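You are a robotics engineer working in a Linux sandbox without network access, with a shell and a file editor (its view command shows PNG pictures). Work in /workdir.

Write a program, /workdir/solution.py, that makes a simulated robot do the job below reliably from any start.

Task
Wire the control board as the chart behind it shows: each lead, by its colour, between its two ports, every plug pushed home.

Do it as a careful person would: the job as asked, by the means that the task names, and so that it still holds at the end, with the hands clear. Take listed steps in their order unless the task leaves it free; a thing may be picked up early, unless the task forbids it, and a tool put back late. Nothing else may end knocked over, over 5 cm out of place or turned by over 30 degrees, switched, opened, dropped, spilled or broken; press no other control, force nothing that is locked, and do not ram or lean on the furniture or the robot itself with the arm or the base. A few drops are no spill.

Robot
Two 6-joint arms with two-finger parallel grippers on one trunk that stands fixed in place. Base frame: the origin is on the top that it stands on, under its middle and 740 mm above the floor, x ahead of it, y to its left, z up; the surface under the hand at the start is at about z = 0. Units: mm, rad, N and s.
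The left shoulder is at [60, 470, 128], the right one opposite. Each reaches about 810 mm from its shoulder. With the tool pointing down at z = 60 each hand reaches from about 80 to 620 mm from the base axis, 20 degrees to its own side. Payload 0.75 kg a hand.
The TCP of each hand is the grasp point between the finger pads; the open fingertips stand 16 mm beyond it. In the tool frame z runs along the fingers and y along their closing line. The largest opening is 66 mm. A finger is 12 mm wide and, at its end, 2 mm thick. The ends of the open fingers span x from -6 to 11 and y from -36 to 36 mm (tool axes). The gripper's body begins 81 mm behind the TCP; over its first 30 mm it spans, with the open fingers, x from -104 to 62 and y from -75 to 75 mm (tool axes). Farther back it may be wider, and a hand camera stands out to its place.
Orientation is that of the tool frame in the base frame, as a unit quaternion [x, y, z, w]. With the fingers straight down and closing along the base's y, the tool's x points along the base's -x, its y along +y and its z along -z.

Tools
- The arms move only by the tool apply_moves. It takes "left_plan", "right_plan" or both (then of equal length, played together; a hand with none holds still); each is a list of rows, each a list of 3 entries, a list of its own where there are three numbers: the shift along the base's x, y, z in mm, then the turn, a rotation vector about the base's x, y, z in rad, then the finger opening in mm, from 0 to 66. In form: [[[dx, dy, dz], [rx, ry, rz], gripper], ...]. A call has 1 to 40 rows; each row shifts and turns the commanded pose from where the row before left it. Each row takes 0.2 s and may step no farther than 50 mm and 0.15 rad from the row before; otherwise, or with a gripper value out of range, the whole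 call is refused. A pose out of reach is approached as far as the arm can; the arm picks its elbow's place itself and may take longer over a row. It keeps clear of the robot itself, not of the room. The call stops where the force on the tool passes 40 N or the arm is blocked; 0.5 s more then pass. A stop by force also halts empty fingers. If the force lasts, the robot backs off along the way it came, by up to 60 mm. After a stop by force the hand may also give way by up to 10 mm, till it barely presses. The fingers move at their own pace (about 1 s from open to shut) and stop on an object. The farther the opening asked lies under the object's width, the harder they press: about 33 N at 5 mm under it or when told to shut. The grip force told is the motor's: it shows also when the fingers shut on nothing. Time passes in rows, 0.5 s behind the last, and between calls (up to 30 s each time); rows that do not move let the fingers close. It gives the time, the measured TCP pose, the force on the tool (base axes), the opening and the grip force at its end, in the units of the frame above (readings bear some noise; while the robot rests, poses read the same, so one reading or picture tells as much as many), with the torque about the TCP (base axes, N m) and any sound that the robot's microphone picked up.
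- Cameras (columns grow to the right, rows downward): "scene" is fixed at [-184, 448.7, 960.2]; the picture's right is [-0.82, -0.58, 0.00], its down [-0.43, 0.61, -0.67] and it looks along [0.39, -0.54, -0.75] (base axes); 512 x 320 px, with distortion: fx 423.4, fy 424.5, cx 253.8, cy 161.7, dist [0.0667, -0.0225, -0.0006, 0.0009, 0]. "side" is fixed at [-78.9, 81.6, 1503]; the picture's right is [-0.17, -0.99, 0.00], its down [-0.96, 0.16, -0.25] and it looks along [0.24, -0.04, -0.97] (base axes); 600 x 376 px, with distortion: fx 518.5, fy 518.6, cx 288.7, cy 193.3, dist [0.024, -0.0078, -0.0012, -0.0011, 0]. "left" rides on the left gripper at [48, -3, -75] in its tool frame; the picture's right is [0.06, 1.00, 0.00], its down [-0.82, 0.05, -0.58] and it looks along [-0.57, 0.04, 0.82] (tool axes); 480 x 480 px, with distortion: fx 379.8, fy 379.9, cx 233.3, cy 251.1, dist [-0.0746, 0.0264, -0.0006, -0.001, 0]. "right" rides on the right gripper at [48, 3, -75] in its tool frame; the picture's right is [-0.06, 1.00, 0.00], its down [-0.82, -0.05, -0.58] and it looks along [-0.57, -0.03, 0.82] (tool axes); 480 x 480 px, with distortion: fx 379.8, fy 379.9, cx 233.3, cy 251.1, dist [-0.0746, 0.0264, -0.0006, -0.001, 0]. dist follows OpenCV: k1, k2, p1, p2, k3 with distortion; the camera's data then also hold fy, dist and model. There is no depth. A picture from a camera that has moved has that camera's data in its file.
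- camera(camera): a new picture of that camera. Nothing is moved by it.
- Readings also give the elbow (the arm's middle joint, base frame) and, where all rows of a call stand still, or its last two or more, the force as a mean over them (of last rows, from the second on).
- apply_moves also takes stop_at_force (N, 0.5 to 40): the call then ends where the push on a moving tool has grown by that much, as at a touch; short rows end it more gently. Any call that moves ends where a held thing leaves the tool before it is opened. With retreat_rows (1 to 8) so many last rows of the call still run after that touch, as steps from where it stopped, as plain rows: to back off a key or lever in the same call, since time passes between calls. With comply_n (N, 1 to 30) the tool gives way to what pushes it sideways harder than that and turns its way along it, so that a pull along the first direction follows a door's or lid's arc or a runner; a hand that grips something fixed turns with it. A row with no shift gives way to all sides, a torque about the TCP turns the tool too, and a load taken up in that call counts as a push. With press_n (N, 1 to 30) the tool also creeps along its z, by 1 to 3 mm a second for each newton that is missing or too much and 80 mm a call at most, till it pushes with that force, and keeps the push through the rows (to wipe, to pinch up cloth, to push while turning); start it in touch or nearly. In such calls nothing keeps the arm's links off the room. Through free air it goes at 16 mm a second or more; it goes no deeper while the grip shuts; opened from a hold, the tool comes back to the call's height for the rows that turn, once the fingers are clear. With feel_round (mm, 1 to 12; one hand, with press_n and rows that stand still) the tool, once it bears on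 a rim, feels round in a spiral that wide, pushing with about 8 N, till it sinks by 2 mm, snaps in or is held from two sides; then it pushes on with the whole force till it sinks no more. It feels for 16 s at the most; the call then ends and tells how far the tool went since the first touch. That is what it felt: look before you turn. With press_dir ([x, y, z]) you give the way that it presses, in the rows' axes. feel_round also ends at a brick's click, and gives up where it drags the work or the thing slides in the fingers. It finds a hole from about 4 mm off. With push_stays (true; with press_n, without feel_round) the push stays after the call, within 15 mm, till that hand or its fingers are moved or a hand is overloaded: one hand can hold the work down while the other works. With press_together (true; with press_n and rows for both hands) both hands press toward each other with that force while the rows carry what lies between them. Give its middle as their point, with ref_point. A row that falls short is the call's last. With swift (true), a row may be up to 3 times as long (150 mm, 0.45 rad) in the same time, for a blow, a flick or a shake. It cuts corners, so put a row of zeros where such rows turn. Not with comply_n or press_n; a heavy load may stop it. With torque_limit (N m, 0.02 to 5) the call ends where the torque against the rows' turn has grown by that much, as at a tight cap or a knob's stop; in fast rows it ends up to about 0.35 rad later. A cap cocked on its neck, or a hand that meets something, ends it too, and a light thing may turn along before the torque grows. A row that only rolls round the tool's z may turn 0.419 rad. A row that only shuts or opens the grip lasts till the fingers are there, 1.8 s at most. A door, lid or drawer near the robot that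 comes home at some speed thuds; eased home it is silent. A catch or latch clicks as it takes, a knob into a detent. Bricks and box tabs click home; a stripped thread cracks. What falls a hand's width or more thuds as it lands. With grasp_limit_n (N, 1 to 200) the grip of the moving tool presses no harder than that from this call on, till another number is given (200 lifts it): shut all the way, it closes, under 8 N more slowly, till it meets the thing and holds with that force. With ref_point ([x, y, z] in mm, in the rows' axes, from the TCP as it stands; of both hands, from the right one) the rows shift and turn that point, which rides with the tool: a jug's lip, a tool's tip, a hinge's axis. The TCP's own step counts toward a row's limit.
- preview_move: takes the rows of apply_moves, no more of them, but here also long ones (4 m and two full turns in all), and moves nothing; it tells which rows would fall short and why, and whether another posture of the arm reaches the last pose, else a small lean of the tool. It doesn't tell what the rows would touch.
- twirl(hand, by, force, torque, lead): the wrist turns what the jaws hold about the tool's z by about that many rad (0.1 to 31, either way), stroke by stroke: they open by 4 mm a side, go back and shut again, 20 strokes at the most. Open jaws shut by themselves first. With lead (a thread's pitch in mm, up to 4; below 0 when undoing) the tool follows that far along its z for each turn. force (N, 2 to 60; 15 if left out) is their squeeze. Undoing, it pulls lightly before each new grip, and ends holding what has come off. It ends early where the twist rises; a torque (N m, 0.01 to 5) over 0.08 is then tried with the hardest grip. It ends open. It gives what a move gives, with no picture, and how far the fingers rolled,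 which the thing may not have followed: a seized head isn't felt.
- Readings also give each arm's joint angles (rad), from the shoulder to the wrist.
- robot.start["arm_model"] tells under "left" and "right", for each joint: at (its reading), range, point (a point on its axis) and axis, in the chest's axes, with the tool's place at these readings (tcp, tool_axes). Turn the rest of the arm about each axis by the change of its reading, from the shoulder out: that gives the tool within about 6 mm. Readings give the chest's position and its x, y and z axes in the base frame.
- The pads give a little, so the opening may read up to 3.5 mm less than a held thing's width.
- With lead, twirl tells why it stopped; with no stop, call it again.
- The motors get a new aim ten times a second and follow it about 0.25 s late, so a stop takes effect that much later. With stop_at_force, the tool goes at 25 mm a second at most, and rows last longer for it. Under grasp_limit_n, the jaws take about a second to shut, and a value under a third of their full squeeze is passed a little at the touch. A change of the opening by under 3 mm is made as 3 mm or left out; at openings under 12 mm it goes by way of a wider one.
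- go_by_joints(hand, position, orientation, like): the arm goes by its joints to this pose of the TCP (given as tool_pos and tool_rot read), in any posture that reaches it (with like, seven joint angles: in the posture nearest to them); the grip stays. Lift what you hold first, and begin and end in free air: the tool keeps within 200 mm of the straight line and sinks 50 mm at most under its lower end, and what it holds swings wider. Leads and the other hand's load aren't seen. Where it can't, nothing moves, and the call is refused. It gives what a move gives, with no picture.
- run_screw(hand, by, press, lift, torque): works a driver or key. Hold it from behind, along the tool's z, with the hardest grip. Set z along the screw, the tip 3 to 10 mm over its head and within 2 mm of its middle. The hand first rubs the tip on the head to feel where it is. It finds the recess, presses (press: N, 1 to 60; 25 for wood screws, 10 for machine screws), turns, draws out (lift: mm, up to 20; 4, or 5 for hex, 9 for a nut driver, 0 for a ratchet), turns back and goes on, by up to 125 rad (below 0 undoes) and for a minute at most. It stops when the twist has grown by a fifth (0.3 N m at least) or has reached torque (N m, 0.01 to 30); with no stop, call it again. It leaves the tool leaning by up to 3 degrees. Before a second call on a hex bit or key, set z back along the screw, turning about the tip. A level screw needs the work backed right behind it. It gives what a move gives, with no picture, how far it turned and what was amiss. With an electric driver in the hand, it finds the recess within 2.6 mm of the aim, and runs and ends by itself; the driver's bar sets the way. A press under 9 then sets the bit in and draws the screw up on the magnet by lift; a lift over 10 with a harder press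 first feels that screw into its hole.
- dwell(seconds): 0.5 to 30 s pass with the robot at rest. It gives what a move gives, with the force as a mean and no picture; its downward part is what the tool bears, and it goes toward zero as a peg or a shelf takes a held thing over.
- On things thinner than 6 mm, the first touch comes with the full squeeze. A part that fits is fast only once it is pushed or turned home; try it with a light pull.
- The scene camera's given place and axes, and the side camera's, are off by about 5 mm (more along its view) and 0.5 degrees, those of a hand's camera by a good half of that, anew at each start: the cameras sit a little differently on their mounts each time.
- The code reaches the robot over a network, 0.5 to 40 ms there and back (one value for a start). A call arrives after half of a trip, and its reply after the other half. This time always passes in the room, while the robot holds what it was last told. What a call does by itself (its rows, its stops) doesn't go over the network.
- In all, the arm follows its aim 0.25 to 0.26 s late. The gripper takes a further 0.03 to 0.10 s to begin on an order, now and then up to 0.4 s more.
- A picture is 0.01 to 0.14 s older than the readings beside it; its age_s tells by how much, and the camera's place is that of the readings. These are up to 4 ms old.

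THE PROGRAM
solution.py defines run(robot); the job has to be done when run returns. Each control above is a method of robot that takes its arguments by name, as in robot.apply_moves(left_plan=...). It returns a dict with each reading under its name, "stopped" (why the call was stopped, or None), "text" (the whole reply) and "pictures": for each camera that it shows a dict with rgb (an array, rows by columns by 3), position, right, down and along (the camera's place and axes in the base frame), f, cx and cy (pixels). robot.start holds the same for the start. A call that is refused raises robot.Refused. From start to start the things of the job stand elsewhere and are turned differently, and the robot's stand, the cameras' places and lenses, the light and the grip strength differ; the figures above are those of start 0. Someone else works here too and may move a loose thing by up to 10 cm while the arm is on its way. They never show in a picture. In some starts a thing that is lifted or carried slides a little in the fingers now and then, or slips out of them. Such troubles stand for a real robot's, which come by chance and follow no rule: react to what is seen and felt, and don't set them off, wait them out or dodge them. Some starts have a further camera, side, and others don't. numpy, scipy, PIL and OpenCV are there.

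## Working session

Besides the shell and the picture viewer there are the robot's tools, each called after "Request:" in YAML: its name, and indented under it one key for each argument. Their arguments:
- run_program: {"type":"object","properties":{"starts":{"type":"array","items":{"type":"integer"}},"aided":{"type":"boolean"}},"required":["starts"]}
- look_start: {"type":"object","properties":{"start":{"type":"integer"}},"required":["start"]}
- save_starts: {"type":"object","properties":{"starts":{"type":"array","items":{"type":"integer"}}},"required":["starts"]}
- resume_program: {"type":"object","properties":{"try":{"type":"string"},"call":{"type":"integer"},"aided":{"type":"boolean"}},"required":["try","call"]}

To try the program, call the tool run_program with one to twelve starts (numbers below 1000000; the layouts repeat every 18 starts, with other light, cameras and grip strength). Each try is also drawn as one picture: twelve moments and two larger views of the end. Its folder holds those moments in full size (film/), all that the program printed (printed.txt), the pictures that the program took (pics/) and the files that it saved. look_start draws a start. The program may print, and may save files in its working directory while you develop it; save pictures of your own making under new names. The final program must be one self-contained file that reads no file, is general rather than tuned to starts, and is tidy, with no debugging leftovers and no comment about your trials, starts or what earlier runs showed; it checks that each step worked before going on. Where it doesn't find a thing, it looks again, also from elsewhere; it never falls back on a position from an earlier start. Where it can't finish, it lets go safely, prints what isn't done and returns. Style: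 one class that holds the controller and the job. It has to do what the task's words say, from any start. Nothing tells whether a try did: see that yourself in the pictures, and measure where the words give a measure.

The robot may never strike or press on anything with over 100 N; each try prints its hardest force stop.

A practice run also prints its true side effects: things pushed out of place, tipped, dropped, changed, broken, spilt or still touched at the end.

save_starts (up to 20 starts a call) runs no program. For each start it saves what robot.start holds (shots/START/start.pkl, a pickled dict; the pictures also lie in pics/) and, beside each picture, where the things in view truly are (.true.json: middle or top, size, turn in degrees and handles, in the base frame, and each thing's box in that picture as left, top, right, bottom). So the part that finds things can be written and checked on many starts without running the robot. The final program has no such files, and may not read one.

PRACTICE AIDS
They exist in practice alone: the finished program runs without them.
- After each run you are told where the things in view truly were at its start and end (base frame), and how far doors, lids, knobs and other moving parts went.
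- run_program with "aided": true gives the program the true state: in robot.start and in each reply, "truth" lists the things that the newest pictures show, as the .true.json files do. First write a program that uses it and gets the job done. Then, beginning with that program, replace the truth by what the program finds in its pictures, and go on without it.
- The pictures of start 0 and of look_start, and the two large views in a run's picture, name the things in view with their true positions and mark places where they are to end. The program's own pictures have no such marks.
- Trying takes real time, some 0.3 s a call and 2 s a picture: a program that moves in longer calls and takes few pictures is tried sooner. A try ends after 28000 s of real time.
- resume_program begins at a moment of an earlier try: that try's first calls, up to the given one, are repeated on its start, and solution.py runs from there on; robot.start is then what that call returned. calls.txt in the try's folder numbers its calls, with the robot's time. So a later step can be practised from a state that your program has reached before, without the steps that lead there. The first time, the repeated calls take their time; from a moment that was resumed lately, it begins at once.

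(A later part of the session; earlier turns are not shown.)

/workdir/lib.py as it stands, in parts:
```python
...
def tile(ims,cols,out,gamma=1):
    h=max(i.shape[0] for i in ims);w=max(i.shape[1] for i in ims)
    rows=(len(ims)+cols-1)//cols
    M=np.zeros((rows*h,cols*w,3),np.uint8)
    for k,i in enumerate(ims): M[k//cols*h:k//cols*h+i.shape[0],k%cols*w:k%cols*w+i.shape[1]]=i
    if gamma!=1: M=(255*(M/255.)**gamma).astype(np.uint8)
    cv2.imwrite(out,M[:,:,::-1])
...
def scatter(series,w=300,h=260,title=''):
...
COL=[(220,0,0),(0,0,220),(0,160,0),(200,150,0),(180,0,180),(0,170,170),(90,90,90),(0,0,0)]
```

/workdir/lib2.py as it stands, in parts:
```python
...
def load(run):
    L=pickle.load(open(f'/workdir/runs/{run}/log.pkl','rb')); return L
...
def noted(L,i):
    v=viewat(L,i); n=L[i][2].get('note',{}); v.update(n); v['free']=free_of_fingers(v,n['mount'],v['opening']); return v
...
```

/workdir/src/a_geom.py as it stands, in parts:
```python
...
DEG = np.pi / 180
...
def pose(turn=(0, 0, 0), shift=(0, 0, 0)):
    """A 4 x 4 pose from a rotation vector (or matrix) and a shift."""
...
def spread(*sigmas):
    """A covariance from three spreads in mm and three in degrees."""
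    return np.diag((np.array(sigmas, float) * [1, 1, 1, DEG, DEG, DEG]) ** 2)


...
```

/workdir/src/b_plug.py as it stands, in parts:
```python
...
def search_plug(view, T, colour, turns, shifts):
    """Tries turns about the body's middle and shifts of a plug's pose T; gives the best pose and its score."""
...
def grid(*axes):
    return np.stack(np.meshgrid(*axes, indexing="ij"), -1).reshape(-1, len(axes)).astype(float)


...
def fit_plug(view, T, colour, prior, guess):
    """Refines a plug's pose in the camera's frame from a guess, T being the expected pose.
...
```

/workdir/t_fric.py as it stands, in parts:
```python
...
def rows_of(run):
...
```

View /workdir/v/a.png

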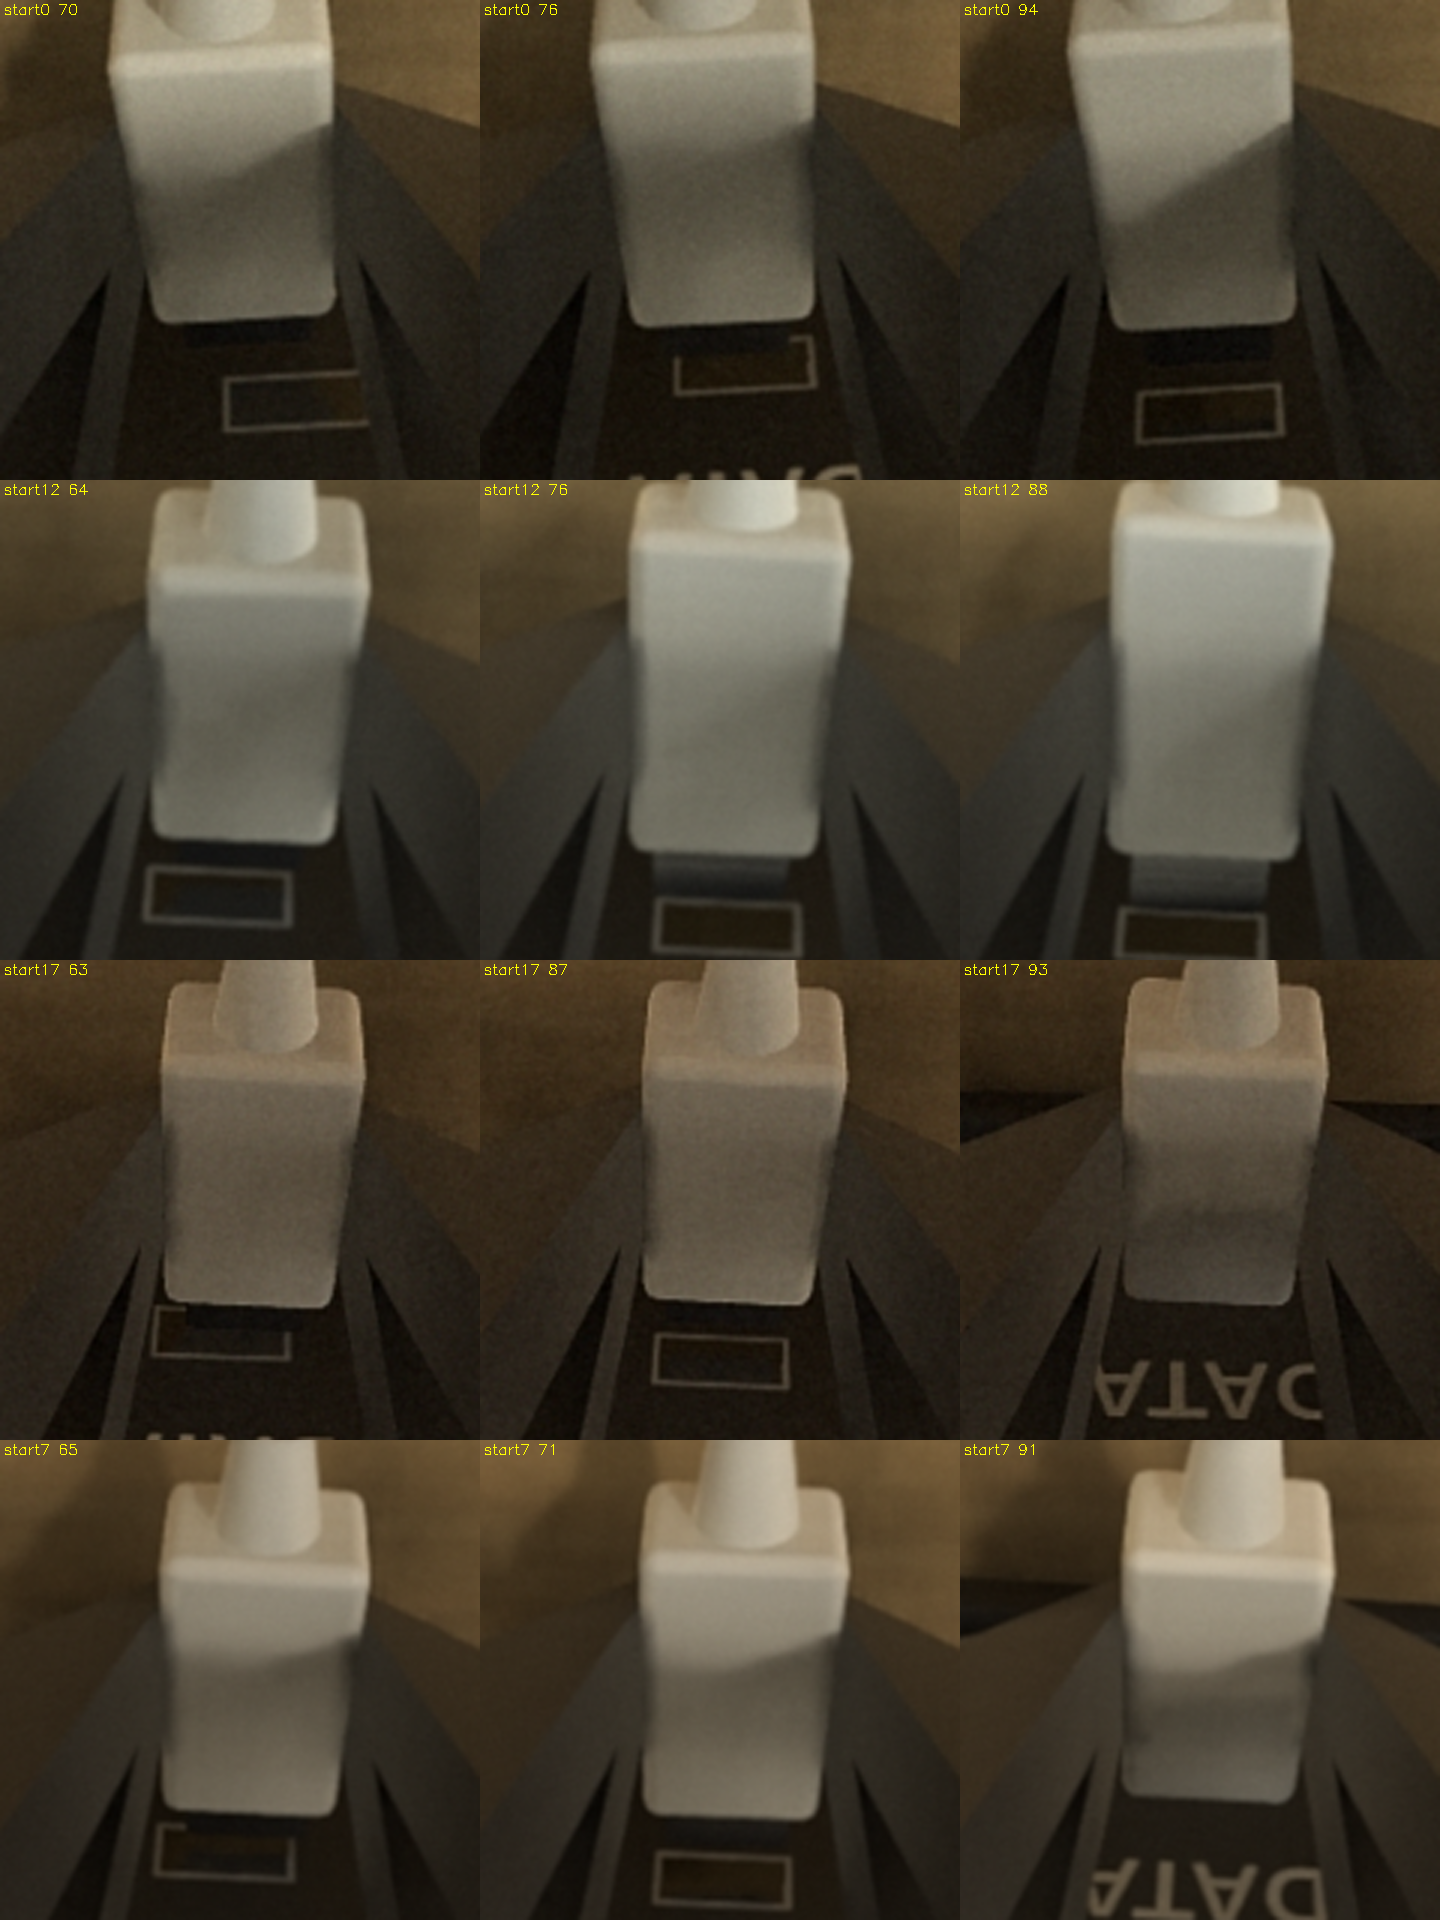

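```bash
cd /workdir && cat lib.py | head -60; cat t_fric.py
```

```text
import pickle,cv2,numpy as np,glob,json
from scipy.spatial.transform import Rotation as Rot
def pics(run):
    out=[]
    for e in pickle.load(open(f'runs/{run}/log.pkl','rb')):
        if e[0]=='pic':
            p=dict(e[2]['pictures'][e[1]]); p['hand']=e[1]; p['rd']=e[3]; p['truth']=e[2].get('truth'); out.append(p)
    return out
def start(run): return pickle.load(open(f'runs/{run}/log.pkl','rb'))[0][1]
def camRT(p):
    R=np.array([p['right'],p['down'],p['along']],float).T
    u,_,v=np.linalg.svd(R)
    return u@v,np.array(p['position'],float)
def proj(p,X,R=None,t=None):
    if R is None: R,t=camRT(p)
    Y=(np.asarray(X,float)-t)@R
    x=Y[...,0]/Y[...,2]; y=Y[...,1]/Y[...,2]; k1,k2,p1,p2,k3=p['dist']; r2=x*x+y*y
    s=1+k1*r2+k2*r2*r2
    return np.stack([p['f']*(x*s+2*p1*x*y+p2*(r2+2*x*x))+p['cx'],p['fy']*(y*s+p1*(r2+2*y*y)+2*p2*x*y)+p['cy']],-1)
def rays(p,uv,R=None):
    if R is None: R=camRT(p)[0]
    K=np.array([[p['f'],0,p['cx']],[0,p['fy'],p['cy']],[0,0,1]])
    n=cv2.undistortPoints(np.asarray(uv,float).reshape(-1,1,2),K,np.array(p['dist'],float)).reshape(-1,2)
    return np.c_[n,np.ones(len(n))]@R.T
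def onplane(p,uv,ax,val,R=None,t=None):
    if R is None: R,t=camRT(p)
    d=rays(p,uv,R); return t+d*((val-t[ax])/d[:,ax])[:,None]
def tile(ims,cols,out,gamma=1):
    h=max(i.shape[0] for i in ims);w=max(i.shape[1] for i in ims)
    rows=(len(ims)+cols-1)//cols
    M=np.zeros((rows*h,cols*w,3),np.uint8)
    for k,i in enumerate(ims): M[k//cols*h:k//cols*h+i.shape[0],k%cols*w:k%cols*w+i.shape[1]]=i
    if gamma!=1: M=(255*(M/255.)**gamma).astype(np.uint8)
    cv2.imwrite(out,M[:,:,::-1])
def zoom(im,s,crop=None,grid=0):
    x0=y0=0
    if crop: x0,y0=crop[:2]; im=im[crop[1]:crop[3],crop[0]:crop[2]]
    im=cv2.resize(im,None,fx=s,fy=s,interpolation=cv2.INTER_CUBIC)
    if grid:
        for x in range(0,640,grid):
            X=int((x-x0+.5)*s); cv2.line(im,(X,0),(X,6),(255,255,0)); cv2.putText(im,str(x),(X+2,16),0,.35,(255,255,0))
            Y=int((x-y0+.5)*s); cv2.line(im,(0,Y),(6,Y),(255,255,0)); cv2.putText(im,str(x),(8,Y+4),0,.35,(255,255,0))
    return im
def scatter(series,w=300,h=260,title=''):
    im=np.full((h,w,3),255,np.uint8); X=np.concatenate([s[0] for s in series]); Y=np.concatenate([s[1] for s in series])
    x0,x1,y0,y1=X.min(),X.max()+1e-9,Y.min(),Y.max()+1e-9
    f=lambda x,y:(int(35+(x-x0)/(x1-x0)*(w-45)),int(h-20-(y-y0)/(y1-y0)*(h-35)))
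    for v in np.linspace(y0,y1,5): cv2.line(im,f(x0,v),f(x1,v),(225,)*3); cv2.putText(im,'%.3g'%v,(0,f(x0,v)[1]),0,.33,(0,0,0))
    for v in np.linspace(x0,x1,4): cv2.putText(im,'%.3g'%v,(f(v,y0)[0]-14,h-5),0,.33,(0,0,0))
    for x,y,c in series:
        for a,b in zip(x,y): cv2.circle(im,f(a,b),2,c,-1)
    cv2.putText(im,title,(60,10),0,.4,(0,0,0)); return im
COL=[(220,0,0),(0,0,220),(0,160,0),(200,150,0),(180,0,180),(0,170,170),(90,90,90),(0,0,0)]
from lib2 import *
import glob
def rows_of(run):
    L=load(run)
    class R: start=dict(L[0][2],pictures={h:L[0][2]['pictures'][h] for h in HANDS})
    w=Wiring(R); out=[]; cmd={h:forward(w.arm[h],w.aim[h])[0] for h in HANDS}; aim=dict(w.aim); qprev=dict(w.q); last={h:np.zeros(6) for h in HANDS}
    for i,(n,kw,r) in enumerate(L):
        if n!='apply_moves': continue
        h='left' if 'left_plan' in kw else 'right'; w.reply=r; q=w.joints(h); A=[aim[h]]
        for s,t,g in kw[h+'_plan']:
            cmd[h]=pose(pose(t)[:3,:3]@cmd[h][:3,:3],cmd[h][:3,3]+s); a=solve(w.arm[h],cmd[h],A[-1]); A.append(A[-1] if a is None else a)
        bad=r['stopped'] or 'out of reach' in r['text'] or 'press_n' in kw
        c0=cmd[h].copy(); aim[h]=q.copy() if bad else A[-1]; cmd[h]=forward(w.arm[h],aim[h])[0]
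        J=forward(w.arm[h],q)[1]; J[:3]/=1000; tau=J.T@np.r_[r[h+'_force'],r[h+'_torque']]
        D=np.diff(A,axis=0); rest=int(np.abs(D[-1]).max()<1e-5); D=D[np.abs(D).max(1)>1e-5]
        out.append(dict(read=w.read_pose(h),cmd=c0,F=np.r_[r[h+'_force'],r[h+'_torque']],i=i,h=h,q=q,e=aim[h]-q,tau=tau,bad=bool(bad),dq=q-qprev[h],last=D[-1] if len(D) else np.zeros(6),n=len(D),rest=rest,T=forward(w.arm[h],q)[0],arm=w.arm[h],e0=A[0]-qprev[h])); qprev[h]=q
    return out
if __name__=='__main__':
    from lib import scatter,COL
    S=[[] for _ in range(12)]
    for s in range(12,18):
        R=rows_of(f'009_start{s}'); k=[i for i,r in enumerate(R) if r['bad']]; R=R[:k[0]] if k else R
        e=np.array([r['e'] for r in R]); t=np.array([r['tau'] for r in R]); l=np.array([r['last'] for r in R]); rad=np.array([np.linalg.norm(r['T'][:2,3]-r['arm']['point'][0][:2]) for r in R])
        print(s,len(R),'K',np.array([np.polyfit(e[:,j],-t[:,j],1) for j in range(6)])[:,0])
        for j in range(6):
            S[j].append((np.degrees(e[:,j]),t[:,j],COL[s-12])); m=np.abs(l[:,j])>.3*DEG
            S[6+j].append((rad[m],np.degrees(e[m,j]),COL[s-12]))
    tile([scatter(x,260,300,str(k)) for k,x in enumerate(S)],6,'v/a.png')
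```

```bash
cd /workdir && cat > t_fric2.py <<'E'
from t_fric import *
from lib import scatter,COL
S=[[] for _ in range(18)]
for n,run in enumerate(['011_start0','011_start7','011_start12','011_start14','011_start17']):
    R=rows_of(run); R=[r for r in R if not r['bad'] and r['T'][2,3]<80]
    L=load(run)
    # skip contact: tags
    D,_=pickle.load(open(f'runs/{run}/D.pkl','rb')) if run!='011_start14' else ([],0)
    skip={d['i'] for d in D if d['tag'] in('peck','push','probe','rest')}
    if not D: continue
    R=[r for r in R if r['i'] not in skip]
    e=np.degrees([r['e'] for r in R]); dq=np.degrees([r['dq'] for r in R]); rad=np.array([np.linalg.norm(r['T'][:2,3]-r['arm']['point'][0][:2]) for r in R]); last=np.array([r['last'] for r in R])
    for j in range(6):
        m=(np.abs(dq[:,j])<2.0)&(rad>490); S[j].append((dq[m,j],e[m,j],COL[n]))
        m=(np.abs(dq[:,j])<2.0)&(rad<490); S[6+j].append((dq[m,j],e[m,j],COL[n]))
        m=(np.abs(dq[:,j])>.15)&(dq[:,j]*last[:,j]>0); S[12+j].append((rad[m],e[m,j],COL[n]))
tile([scatter(x,310,380,str(k)) for k,x in enumerate(S)],6,'v/a.png')
E
python3 t_fric2.py
```

```text
(no output)
```

View /workdir/v/a.png

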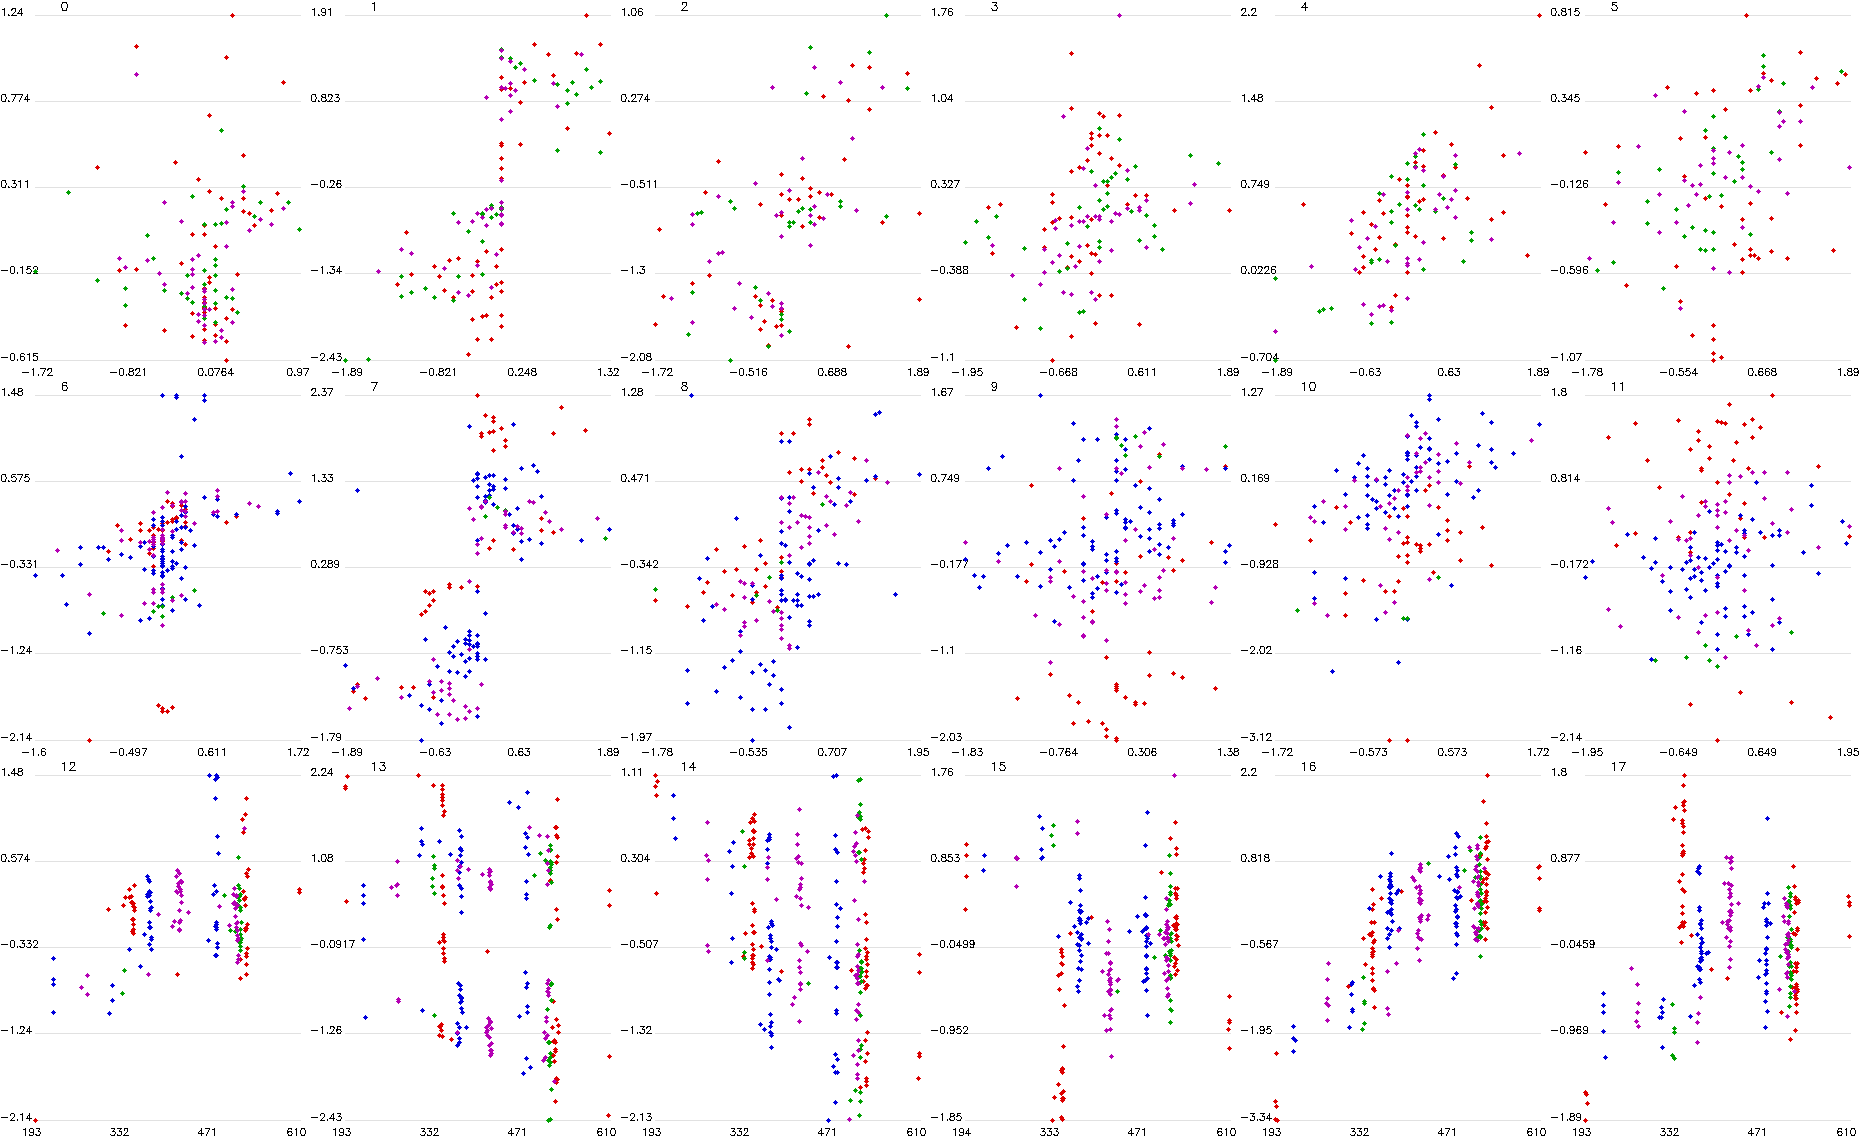

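```bash
cd /workdir && cat > t_fric2.py <<'E'
from t_fric import *
from lib import scatter,COL
S=[[] for _ in range(18)]
for n,run in enumerate(['011_start0','011_start7','011_start12','011_start17']):
    R=rows_of(run); R=[r for r in R if not r['bad']]
    D,_=pickle.load(open(f'runs/{run}/D.pkl','rb'))
    skip={d['i'] for d in D if d['tag'] in('peck','push','probe','rest')}
    R=[r for r in R if r['i'] not in skip]
    e=-np.array([r['tau'] for r in R]); dq=np.degrees([r['dq'] for r in R]); rad=np.array([np.linalg.norm(r['T'][:2,3]-r['arm']['point'][0][:2]) for r in R]); last=np.array([r['last'] for r in R])
    for j in range(6):
        m=(np.abs(dq[:,j])<2.0)&(rad>490); S[j].append((dq[m,j],e[m,j],COL[n]))
        m=(np.abs(dq[:,j])<2.0)&(rad<490); S[6+j].append((dq[m,j],e[m,j],COL[n]))
        m=(np.abs(dq[:,j])>.15)&(dq[:,j]*last[:,j]>0); S[12+j].append((rad[m],e[m,j],COL[n]))
tile([scatter(x,310,300,str(k)) for k,x in enumerate(S)],6,'v/a.png')
E
python3 t_fric2.py
```

```text
(no output)
```

View /workdir/v/a.png

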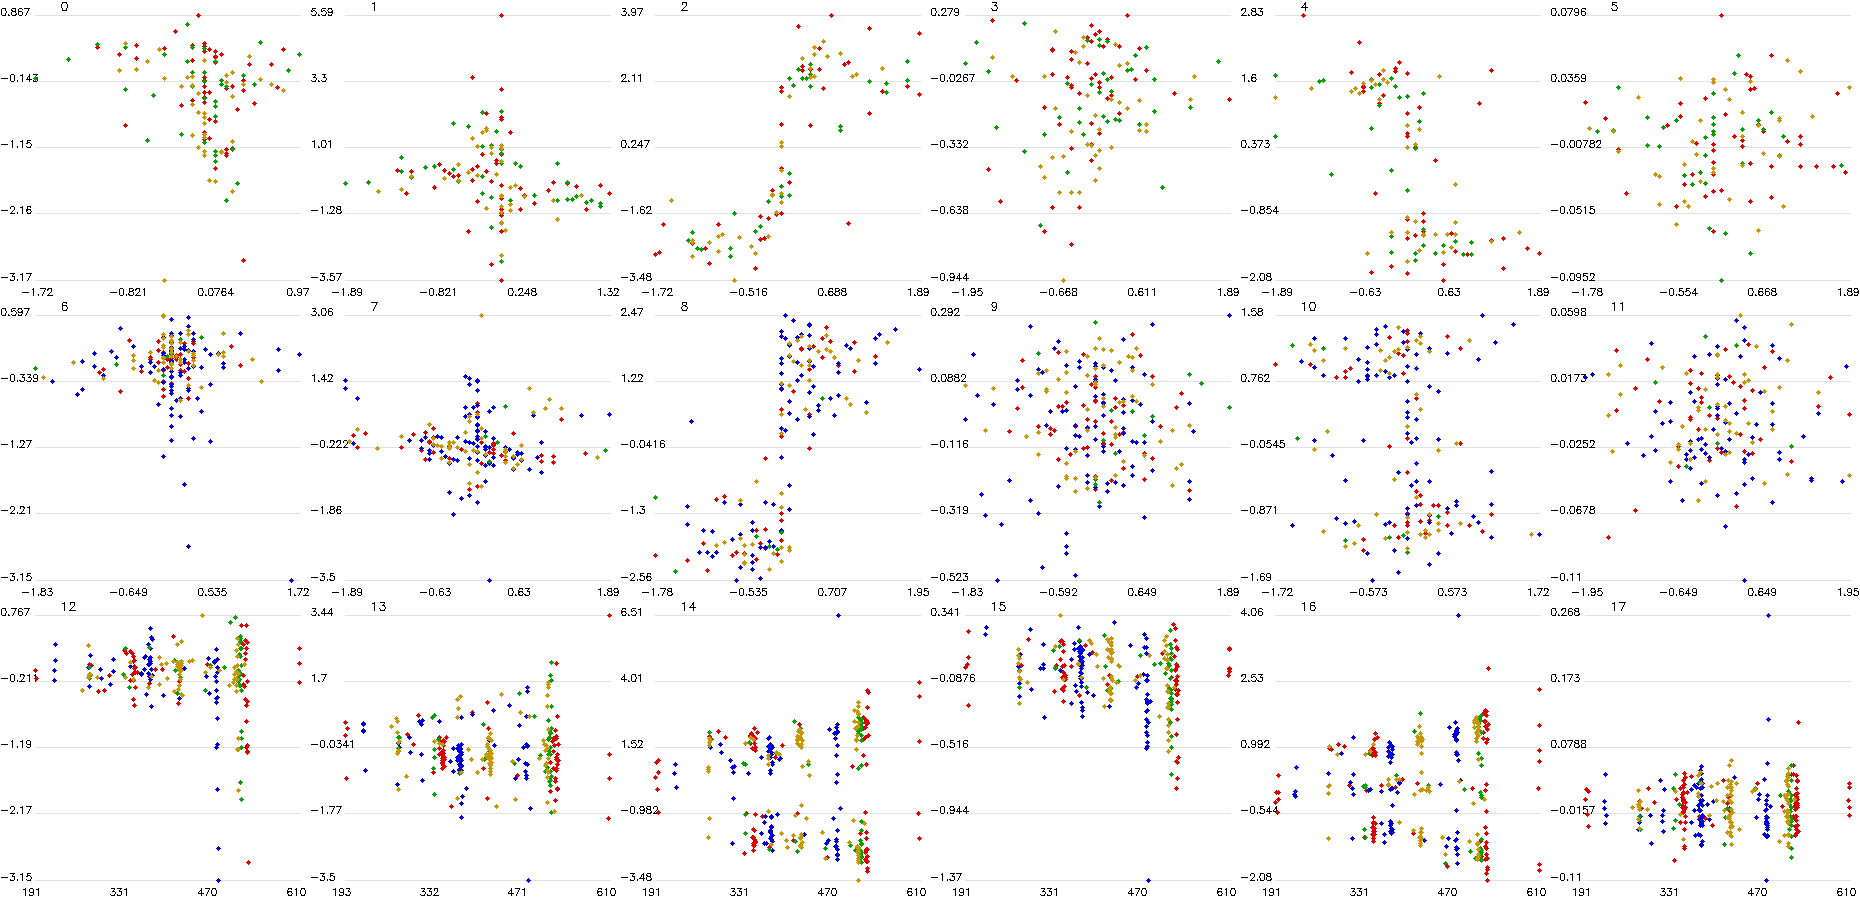

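```bash
cd /workdir && cat > t_fric3.py <<'E'
from t_fric import *
np.set_printoptions(precision=1)
X={0:[],1:[]};Y={0:[],1:[]}
for n,run in enumerate(['011_start0','011_start7','011_start12','011_start17']):
    R=rows_of(run)
    D,_=pickle.load(open(f'runs/{run}/D.pkl','rb')); tag={d['i']:d['tag'] for d in D}
    for a,b in zip(R,R[1:]):
        if a['bad'] or b['bad'] or a['h']!=b['h'] or np.abs(b['dq']).max()>.05: continue
        k=int(tag.get(b['i']) in('probe',))
        X[k].append(b['e']-a['e']); Y[k].append(-(b['tau']-a['tau']))
    if n==1:
        for r in R:
            if 40<=r['i']<=64 or 89<=r['i']<=99: print(r['i'],tag.get(r['i'],'').ljust(6),'dq',r['dq']*1000,'e',r['e']*1000,'tau',-r['tau'],r['F'])
for k in X:
    x,y=np.array(X[k]),np.array(Y[k]); A=np.linalg.lstsq(x,y,rcond=None)[0]; print(k,len(x)); print(A.T); print('res',(y-x@A).std(0)*10,y.std(0)*10, x.std(0)*1000)
E
python3 t_fric3.py
```

```text
40        dq [-2.  0.  0. -7. -5. -3.] e [ -7.  -10.9 -10.4  -2.3  -4.   -7.5] tau [-1.4  0.5  1.6 -0.4  0.9 -0. ] [ 0.4 -5.6  0.5  0.1  0.1  0.1]
41 before dq [ 0. -3.  7.  0. -9. -6.] e [ -6.6 -11.  -15.5   7.7   4.   -3.3] tau [-0.4  0.8  2.3  0.1  1.2 -0. ] [ 3.2 -5.9  0.6  0.2  0.   0.1]
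42 peck   dq [ -5.   7. -19.  13.  19.  -5.] e [-12.   23.2 -29.4  -1.5   4.8  -6.5] tau [-0.6 -0.4 -3.6 -0.5 -2.2 -0.1] [-8.4  9.   1.2 -0.1 -0.1  0. ]
43        dq [  5.  -2.   7. -16.  -9.   7.] e [ -5.9 -16.9  -5.3  -6.6  -6.6   3.8] tau [-1.2  0.6  1.6 -0.3  0.8 -0. ] [ 0.7 -5.2  0.6  0.1  0.1  0.1]
44 before dq [ 0. -5.  7.  2. -7.  5.] e [ -5.5 -17.   -5.4   4.4  -1.5   1. ] tau [-0.7  0.   2.1  0.   1.3  0.1] [ 3.3 -6.9 -1.1  0.2  0.  -0. ]
45 peck   dq [ -4.  -4.   7.   5. -13.   4.] e [-14.1 -13.  -12.4  -0.6   1.1  -3. ] tau [-1.3  0.5  1.7 -0.4  1.  -0.1] [ 0.7 -5.9  0.3  0.1  0.2  0.1]
46        dq [ 2.  0.  2. -7.  5. -7.] e [ -6.   22.2 -32.3  -5.6  22.1  -5.2] tau [-0.8  0.3 -0.8 -0.4 -0.5 -0. ] [-3.7  2.1  1.1 -0.2 -0.  -0. ]
47        dq [ 2.  4. -7.  2. 19. -2.] e [ -5.7  22.1 -34.3   5.4  16.1  -3. ] tau [ 0.2 -0.7 -2.2 -0.1 -1.2  0. ] [-3.5  5.7 -0.4 -0.1 -0.  -0.1]
48        dq [ 0.  2. -7.  5. -4.  2.] e [ -5.3  20.  -29.4   2.7   5.4   0.3] tau [-0.3 -0.7 -1.6 -0.2 -1.  -0. ] [-3.   2.9 -0.2  0.2  0.1  0.1]
49 before dq [ 0.  0.  1. -4. -1.  0.] e [ -5.  -13.1 -11.4  -4.8   4.4   0.5] tau [-0.8  0.8  2.5 -0.1  1.4  0. ] [ 2.8 -6.7  0.5  0.1  0.1  0. ]
50 peck   dq [ -5.   0.  -3.  13.   3. -21.] e [-13.1  26.1 -32.3  -5.3  12.2   4.1] tau [-1.6 -0.1 -2.8 -0.8 -1.7  0. ] [-8.8  6.2  1.4 -0.1 -0.1 -0. ]
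51        dq [  3.   0.   3. -13.  -5.  24.] e [ -5.  -11.  -11.3 -13.3   3.8   9.3] tau [-1.8  0.5  2.4 -0.5  1.4 -0. ] [ 1.2 -8.1 -0.1  0.1  0.1  0.1]
52        dq [ 2. -2.  4. -5.  3.  0.] e [ -4.7 -11.1 -11.3   1.7  10.5   1.3] tau [-0.6  0.6  2.  -0.   1.4  0. ] [ 2.5 -5.2 -0.3 -0.2 -0.1 -0.1]
53        dq [0. 0. 0. 2. 0. 0.] e [ -4.4 -11.2 -11.4   6.   -0.2  -1.5] tau [-0.5  0.5  1.4  0.   0.8  0. ] [ 1.3 -3.5  0.4  0.  -0.1 -0. ]
54 before dq [-2. -2.  0.  9. -3. -3.] e [ -2.   -9.3 -11.4   1.2   0.8  -1.2] tau [-0.4  1.5  2.2  0.1  0.8 -0. ] [ 2.  -4.2  2.5  0.2 -0.   0.1]
55 peck   dq [-2.  0.  2.  1. -7. -4.] e [-12.9  -9.3 -13.4   0.2  -7.    2.8] tau [-1.7 -1.1 -0.4 -0.5  0.2  0.1] [-2.2 -2.9 -2.4  0.1  0.  -0. ]
56        dq [ 0.  0.  1. -5.  0. 11.] e [ -2.8  -9.2 -11.3  -8.8   9.1   4. ] tau [-1.2 -1.6  0.3 -0.5  0.9  0. ] [ 0.6 -4.7 -4.4 -0.2  0.1 -0.1]
57 before dq [ 4.  0.  0. -7.  2. -4.] e [ -2.4  23.8 -28.3  -2.5  15.1  -4. ] tau [-0.4 -0.5 -1.6 -0.4 -0.8 -0. ] [-3.7  3.4 -0.5 -0.2  0.1  0. ]
58 peck   dq [ -4.   7. -12.   9.  12. -10.] e [-11.6  26.9 -33.2   6.   12.2  -9.2] tau [-1.1  0.4 -2.8 -0.5 -1.9 -0. ] [-8.6  7.6  2.6 -0.1 -0.1  0. ]
59        dq [ 0. -3.  5. -2. -9. -2.] e [ -1.5 -10.2 -12.2  -4.    5.8   8.1] tau [-1.   1.5  2.1 -0.1  0.8 -0. ] [ 0.8 -4.7  2.6  0.1  0.1  0.1]
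60        dq [ 4. -2.  4. -5.  5. 14.] e [ -1.1 -10.3 -12.2   0.2  12.5   3.3] tau [-0.5 -0.5  1.2 -0.1  1.2  0. ] [ 2.4 -4.7 -2.4 -0.2 -0.1 -0. ]
61 before dq [ 2. -2.  2.  5. -1.  0.] e [ -2.8  -8.4 -14.2   8.2   2.7  -6.7] tau [-0.3 -0.1  1.9  0.1  1.2  0. ] [ 3.8 -6.1 -1.3  0.1  0.1  0. ]
62 peck   dq [ -9.  -2.   1.  12. -14.  -3.] e [ -7.8  -6.4 -15.2  -3.8  -2.5  -3.7] tau [-1.9  1.6  1.4 -0.6  0.3 -0.1] [-2.3 -3.8  3.4  0.2  0.1  0.1]
63        dq [  7.   0.   4. -21.   1.   1.] e [ -1.7  24.9 -19.1  -4.8  17.5   1.6] tau [-0.8  1.4  0.5 -0.2  0.  -0. ] [-2.3  0.5  2.8 -0.2 -0.1 -0. ]
64        dq [ 5.  0.  0.  7. 20.  6.] e [  5.5 -13.7  -7.3   2.3   6.1   7.3] tau [ 0.1 -0.2  1.6  0.2  1.2  0. ] [ 3.7 -4.5 -1.9 -0.1 -0.1 -0.1]
89 push   dq [ -2.   5.  -4. -13.  -1.   0.] e [-37.8   2.7 -14.6 -38.   -4.7   7.6] tau [-4.9 -3.5 -4.4 -2.3 -1.6 -0. ] [-13.2   0.6  -5.4  -0.    0.4   0. ]
90 rest   dq [-2.  0.  0. -1.  0.  2.] e [ 2. -0.  0.  1. -0. -2.] tau [ 0.5 -1.3 -1.3 -0.  -0.3  0. ] [-0.4  2.3 -2.7 -0.2 -0.1 -0.1]
92 probe  dq [ 0.  0.  0.  0. -2. -2.] e [-16.1  -3.   -3.8 -23.   -3.1  -0.1] tau [-3.  -0.3 -0.2 -1.2 -0.1 -0. ] [-5.3 -3.6 -0.1  0.1  0.2  0.1]
93 probe  dq [ 0.  0.  0. -4. -2.  0.] e [-34.1  -6.1  -7.6 -43.   -6.2  -0.2] tau [-5.6 -1.  -2.  -2.3 -0.8 -0.1] [-12.6  -2.9  -0.9   0.    0.3   0.1]
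94 probe  dq [2. 0. 0. 0. 0. 0.] e [-28.9   0.4   0.5 -27.9   6.5   4. ] tau [-4.8 -0.2  0.9 -1.7  0.9  0. ] [-5.8 -8.6 -1.  -0.   0.2 -0. ]
95 probe  dq [ 0.  0.  0. -2.  0.  3.] e [-7.2 -6.5 -8.2 -8.1 -8.7 -7.1] tau [-1.2 -2.5 -3.9 -0.9 -1.7 -0.1] [-7.6  5.5 -3.5 -0.1  0.1  0.1]
96 probe  dq [ 0.  0.  0.  0.  0. -1.] e [-18.1 -16.1  -6.9 -20.2  -2.   -2.2] tau [-3.1 -1.9 -1.6 -1.3 -0.4 -0.1] [-6.3 -2.7 -3.2  0.2  0.2  0.1]
97 probe  dq [ 0.  0.  2.  0. -2.  0.] e [-18.1  10.   -2.8 -13.8   1.8  -2. ] tau [-3.4  3.8  2.8 -0.9  0.6 -0.1] [-4.9 -5.4  7.8  0.1  0.1  0.1]
98 probe  dq [0. 0. 0. 0. 0. 0.] e [ 0. -0. -2.  7.  6. -2.] tau [-0.4  1.5  1.7  0.1  0.5  0. ] [ 1.1 -2.9  2.8  0.2 -0.   0. ]
0 325
[[ 96.3   4.2 -12.   45.8  -2.8  -8.6]
 [  8.3  38.6  95.2  15.6  -6.9 -35.6]
 [ 19.4 -14.9 201.2   8.4  75.8 -40. ]
 [ 32.3   1.6  11.7  23.5   2.5  -3. ]
 [ -2.5 -26.1  99.7  -0.3  63.3 -11. ]
 [ -3.4  -0.3  -0.1   3.2   0.7   4.2]]
res [ 4.5 10.9 11.   1.6  5.1  0.4] [ 8.6 13.1 26.9  3.9 16.1  0.5] [ 6.1 21.6 11.6  7.8  9.   6.4]
1 35
[[ 127.4  -13.8  -45.4   42.5   20.5  -25.5]
 [  45.1  211.7 -297.1  -55.6  279.9  -43.9]
 [ -50.2   89.6    4.4   23.8  279.9  -21.2]
 [  36.7    8.   -41.    24.8   41.9    1.9]
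 [ -63.3   -6.3   32.4   48.4  113.4   19.8]
 [  -7.8   -1.7    3.9    8.2   -3.7   13.2]]
res [3.7 9.  9.2 1.6 3.7 0.3] [27.8 23.5 30.7  9.7 13.5  0.7] [15.  11.1  5.4 17.8  8.3  6.3]
```

```bash
cd /workdir && cat > t_fric3.py <<'E'
from t_fric import *
np.set_printoptions(precision=0)
for run in ['011_start0','011_start7']:
    R=rows_of(run); L=load(run)
    D,_=pickle.load(open(f'runs/{run}/D.pkl','rb')); tag={d['i']:d['tag'] for d in D}
    for r in R:
        if 66<=r['i']<=(97 if run=='011_start0' else 86): print(r['i'],tag.get(r['i'],'').ljust(6),int('commanded pose is now' in L[r['i']][2]['text']),'dq',r['dq']*1000,'e',r['e']*1000,r['F'][:3])
E
python3 t_fric3.py
```

```text
66 before 0 dq [ 0.  2. -2.  1.  2.  0.] e [ -6.  17. -27.  16.  17. -15.] [-4. -6.  4.]
67 peck   0 dq [-2.  0. -2.  9. -7. -4.] e [-15.  17. -25.   7.   1. -11.] [-9. -8.  6.]
68        0 dq [  4.   0.   4. -12.   0.   2.] e [-11. -18. -11.   4.  13.  -4.] [3. 7. 4.]
69        0 dq [ 1. -6. 24.  2. -6. 14.] e [ -3. -24. -14.  13.   9.  -5.] [ 4.  6. -1.]
71        0 dq [  6.   0.  -5. -28.  -8.  14.] e [ -3. -25. -28.   3.   4.  -8.] [-2. -1. -3.]
72        0 dq [ 1. -1.  0. -7. -7.  0.] e [ -3. -26. -13.   8.   6. -17.] [3. 6. 0.]
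73 feel   0 dq [ -8.  14. -23.  14.  10. -17.] e [0. 0. 0. 0. 0. 0.] [ -9. -10.  -3.]
74        0 dq [  1. -14.  30. -14. -35.  14.] e [ 12. -22.   9.  -0.  20.   8.] [ 4.  8. -2.]
75        0 dq [ 14. -20.  21.   7.  18.   8.] e [ 15. -14.   3.   3.  31.  14.] [ 4.  4. -2.]
77        0 dq [-19.  18. -53.  43.  33. -57.] e [  7.  33. -15.  10.  38.   3.] [-5. -7. -1.]
78        0 dq [ -5.  21. -15.  12.  21. -11.] e [ 8. 27. -5.  5. 25.  7.] [-4. -6.  1.]
79 feel   1 dq [ -9.   9. -25.  20.  17. -28.] e [0. 0. 0. 0. 0. 0.] [-2. -2.  3.]
80        0 dq [ 12. -13.  44. -27. -35.  32.] e [  3. -24.   7.  -4.  -3.   9.] [ 6.  7. -1.]
81        0 dq [  7. -12.  16.  -1.  -3.  21.] e [  4. -27.   5.  -4.  -3.   2.] [ 6.  8. -1.]
83        0 dq [-15.   5. -39.  33.  30. -41.] e [ -2.  18. -13.   2.   3.  -4.] [-5. -7. -0.]
84        0 dq [-4. 11. -5. -2. -4. -8.] e [ -2.  20. -12.  -7.  -5.   2.] [-6. -6.  2.]
85 feel   0 dq [ -9.   9. -14.  16.   9. -40.] e [0. 0. 0. 0. 0. 0.] [-6.  3. -2.]
86        0 dq [  7.  -9.  21. -25. -26.  47.] e [  8. -20.  10.   3.  11.   8.] [ 5. 14. -2.]
87        0 dq [  4. -11.  17.  -7.  21.  29.] e [ 18. -21.  10.  25.   8.  -8.] [ 5.  7. -2.]
89        0 dq [-12.   7. -29.  39.  15. -38.] e [ 19.  27. -16.  22.  11. -10.] [-6. -7. -1.]
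90        0 dq [  5.  16. -18.  -7.   9.   7.] e [ 22.  25. -10.  17.   6.  -9.] [-7. -7.  1.]
91 feel   1 dq [ -5.  19. -36.  10.  35. -28.] e [0. 0. 0. 0. 0. 0.] [0. 2. 2.]
92        0 dq [  7. -19.  54.  -7. -45.  21.] e [  3. -24.   4.  -4.  -4.  11.] [ 5.  7. -1.]
93        0 dq [  8. -10.  10.  -3. -11.  21.] e [  3. -29.   6.  -3.   3.   6.] [ 5.  6. -1.]
95        0 dq [-12.   0. -21.  19.  24. -26.] e [ -2.  20. -24.   2.  18.  -4.] [-4. -6. -1.]
96        0 dq [  0.  10. -17.  -5.   9.  -7.] e [ -4.  24. -23.  -5.  15.  -1.] [-9. -8.  1.]
97 feel   1 dq [ -7.  31. -54.  10.  56. -23.] e [0. 0. 0. 0. 0. 0.] [-1. -1.  1.]
66        0 dq [ -5.   2.  -4.   9.  -9. -16.] e [ -2.  24. -29.   5.   2.  -2.] [-4.  5.  1.]
67        0 dq [ -2.   4. -10.   5.   5.  -7.] e [ -4.  24. -27.   3.  10.   1.] [-5.  7.  1.]
68 feel   1 dq [ -5.  17. -28.   9.  32.   0.] e [0. 0. 0. 0. 0. 0.] [-2.  2.  3.]
69        0 dq [  5.  -9.  24. -10. -21.   7.] e [  5. -28.  19.  -7. -17.   4.] [ 5. -6. -1.]
70        0 dq [ 11. -14.  23.  -4. -14.   9.] e [  4. -31.  19.  -7. -19.   7.] [ 4. -6. -1.]
72        0 dq [-28.   9. -45.  73.  42. -74.] e [-7. 14. -2.  5. -6. -9.] [-4.  5. -1.]
73        0 dq [-13.  16. -11.   9.   7. -19.] e [-2. 10.  2. -1. -9. -1.] [-5.  6. -1.]
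74 feel   0 dq [ -7.  24. -54.  11.  64. -54.] e [0. 0. 0. 0. 0. 0.] [ -5. -10.   9.]
75        0 dq [  4. -33.  65. -23. -85.  47.] e [ 15. -16.   7.   1.  12.  23.] [  8. -19.  -1.]
76        0 dq [ 9. -3. 28. -7. 24. 56.] e [ 26. -18. -10.  21.   9.  -3.] [ 3. -6. -1.]
78        0 dq [  3.  13. -39.   0.  -2.  -7.] e [ 26.  11. -20.  22.  -5.  -9.] [-5.  6.  0.]
79        0 dq [ 0.  0.  7.  2. -7. -4.] e [ 26. -26.  -8.  21.  -3.  -6.] [ 5. -6. -1.]
80 feel   0 dq [-33. -15.   4.  69. -22. -85.] e [0. 0. 0. 0. 0. 0.] [-9. -3. -5.]
81        0 dq [ 28.   3.   2. -76.   5.  89.] e [11. 20.  6.  1. 21.  8.] [-3. -6. -8.]
82        0 dq [  7.  -8.   7. -16.  17.  37.] e [ 21.  -8.   9.  29.  18. -16.] [ 4. -6. -3.]
84        0 dq [  9.  -2.   8. -24. -14.   7.] e [ 25.  35.   7.  18.   0. -11.] [-4.  0.  4.]
85        0 dq [ 3.  9. -5. -9. -8.  7.] e [ 25.  35.  -4.  24.  -1. -13.] [-5.  6.  1.]
86 feel   1 dq [-12.  -9.   9.  19. -20. -53.] e [0. 0. 0. 0. 0. 0.] [ 1. -2. -0.]
```

```bash
cd /workdir && cat > t_held.py <<'E'
from lib2 import *
def about(cov,x):
    A=np.eye(6); A[2,4],A[1,5]=x,-x; return A@cov@A.T
def tplug(truth,name,near):
    c=[t for t in truth if t['name']==name+' plug']; t=min(c,key=lambda t:np.hypot(*(np.array(t['centre'][:2])-near[:2]))); return t
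for run in ['011_start0','011_start7','011_start12','011_start14','011_start17']:
    L=load(run); H=None; out=[]
    for i,(n,kw,r) in enumerate(L):
        nt=r.get('note',{})
        if nt.get('stage')=='lying': H=None
        if nt.get('stage')!='held': continue
        v=noted(L,i); col=v['col']
        if H is None: H=v['plug']; out.append('|'+col)
        t=tplug(v['truth'],col,(v['eye']@H)[:3,3])
        piv=pose(shift=(-12,0,0))
        best=(-1,None)
        like=[]
        guess,_=search_plug(v,H@pose(shift=(2.5,0,0))@pose(shift=(-2.5,0,0)),col,grid([0],np.arange(-16,17,2)*DEG,[0]),grid([-1,0,1],[0],[-.5,0,.5]))
        T,share=fit_plug(v,H,col,about(spread(1,.3,.3,.7,5,.7),-12),guess)
        p=lambda T:np.degrees(np.arcsin((v['eye']@T)[2,0]))
        out.append('%d:%d/%.0f/%.0f(%.1f)'%(i,t['tilt']-90,p(v['plug']),p(T),share))
    print(run,' '.join(out))
E
python3 t_held.py
```

```text
011_start0 |white 38:-1/-1/-1(0.9) 40:2/2/2(0.7) 43:-1/-1/-1(1.0) 70:-2/-2/-2(1.0) 76:3/2/4(1.0) 82:2/1/3(1.1) 88:2/1/3(1.0) 94:1/1/2(1.1) |yellow 112:0/1/1(1.1) 114:-1/1/1(1.1) 117:-2/-1/-1(1.1) 145:-1/-0/-0(1.1) 151:0/0/1(1.1) 157:-1/0/1(1.1) 163:-1/-0/0(1.1) 173:-3/-1/-3(1.1) 181:-3/-4/-3(1.1)
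011_start7 |white 33:0/-1/-1(1.1) 35:0/0/1(1.0) 38:0/-0/1(1.0) 65:1/0/1(1.0) 71:4/3/6(1.1) 77:-1/-1/-0(1.0) 83:-1/-1/-1(1.0) 91:-2/-2/-2(1.0) 99:-2/-2/-1(1.0) |yellow 127:0/0/0(1.0) 129:-1/0/0(1.0) 132:-1/-1/-1(1.0) 162:-1/-1/-0(1.0) 167:1/1/2(1.0) 173:0/0/1(1.0) 179:0/0/1(1.0) 188:-1/-0/0(1.0) 196:-1/-1/0(1.0)
011_start12 |white 35:0/0/0(0.7) 37:0/0/1(1.1) 40:0/-0/2(1.0) 64:1/0/2(1.0) 70:10/4/13(1.0) 76:8/3/10(0.9) 82:7/2/11(0.9) 88:8/2/9(0.8)
011_start14 |white 34:0/-0/-0(1.0) 36:-1/-1/-0(1.0) 39:0/-1/0(1.0) 66:4/3/4(1.0) 72:6/3/7(1.0) 78:11/3/11(0.9) 84:10/3/9(1.0)
011_start17 |white 33:0/0/0(1.0) 35:0/-0/1(1.0) 38:0/-0/2(1.0) 63:0/-0/1(1.0) 69:0/-0/1(1.0) 75:0/-0/1(1.0) 81:0/0/2(1.0) 87:-1/1/2(1.0) 93:-1/-1/0(1.0) 101:-1/-1/1(1.0) |yellow 131:8/4/9(1.0) 133:3/3/4(1.0) 136:1/1/1(1.0) 165:-1/-1/-2(1.0) 171:-1/-1/-2(1.0) 177:-1/-0/-1(1.0) 183:0/0/-0(1.0) 192:-1/-1/-3(1.0) 200:-1/-1/-2(1.0)
```

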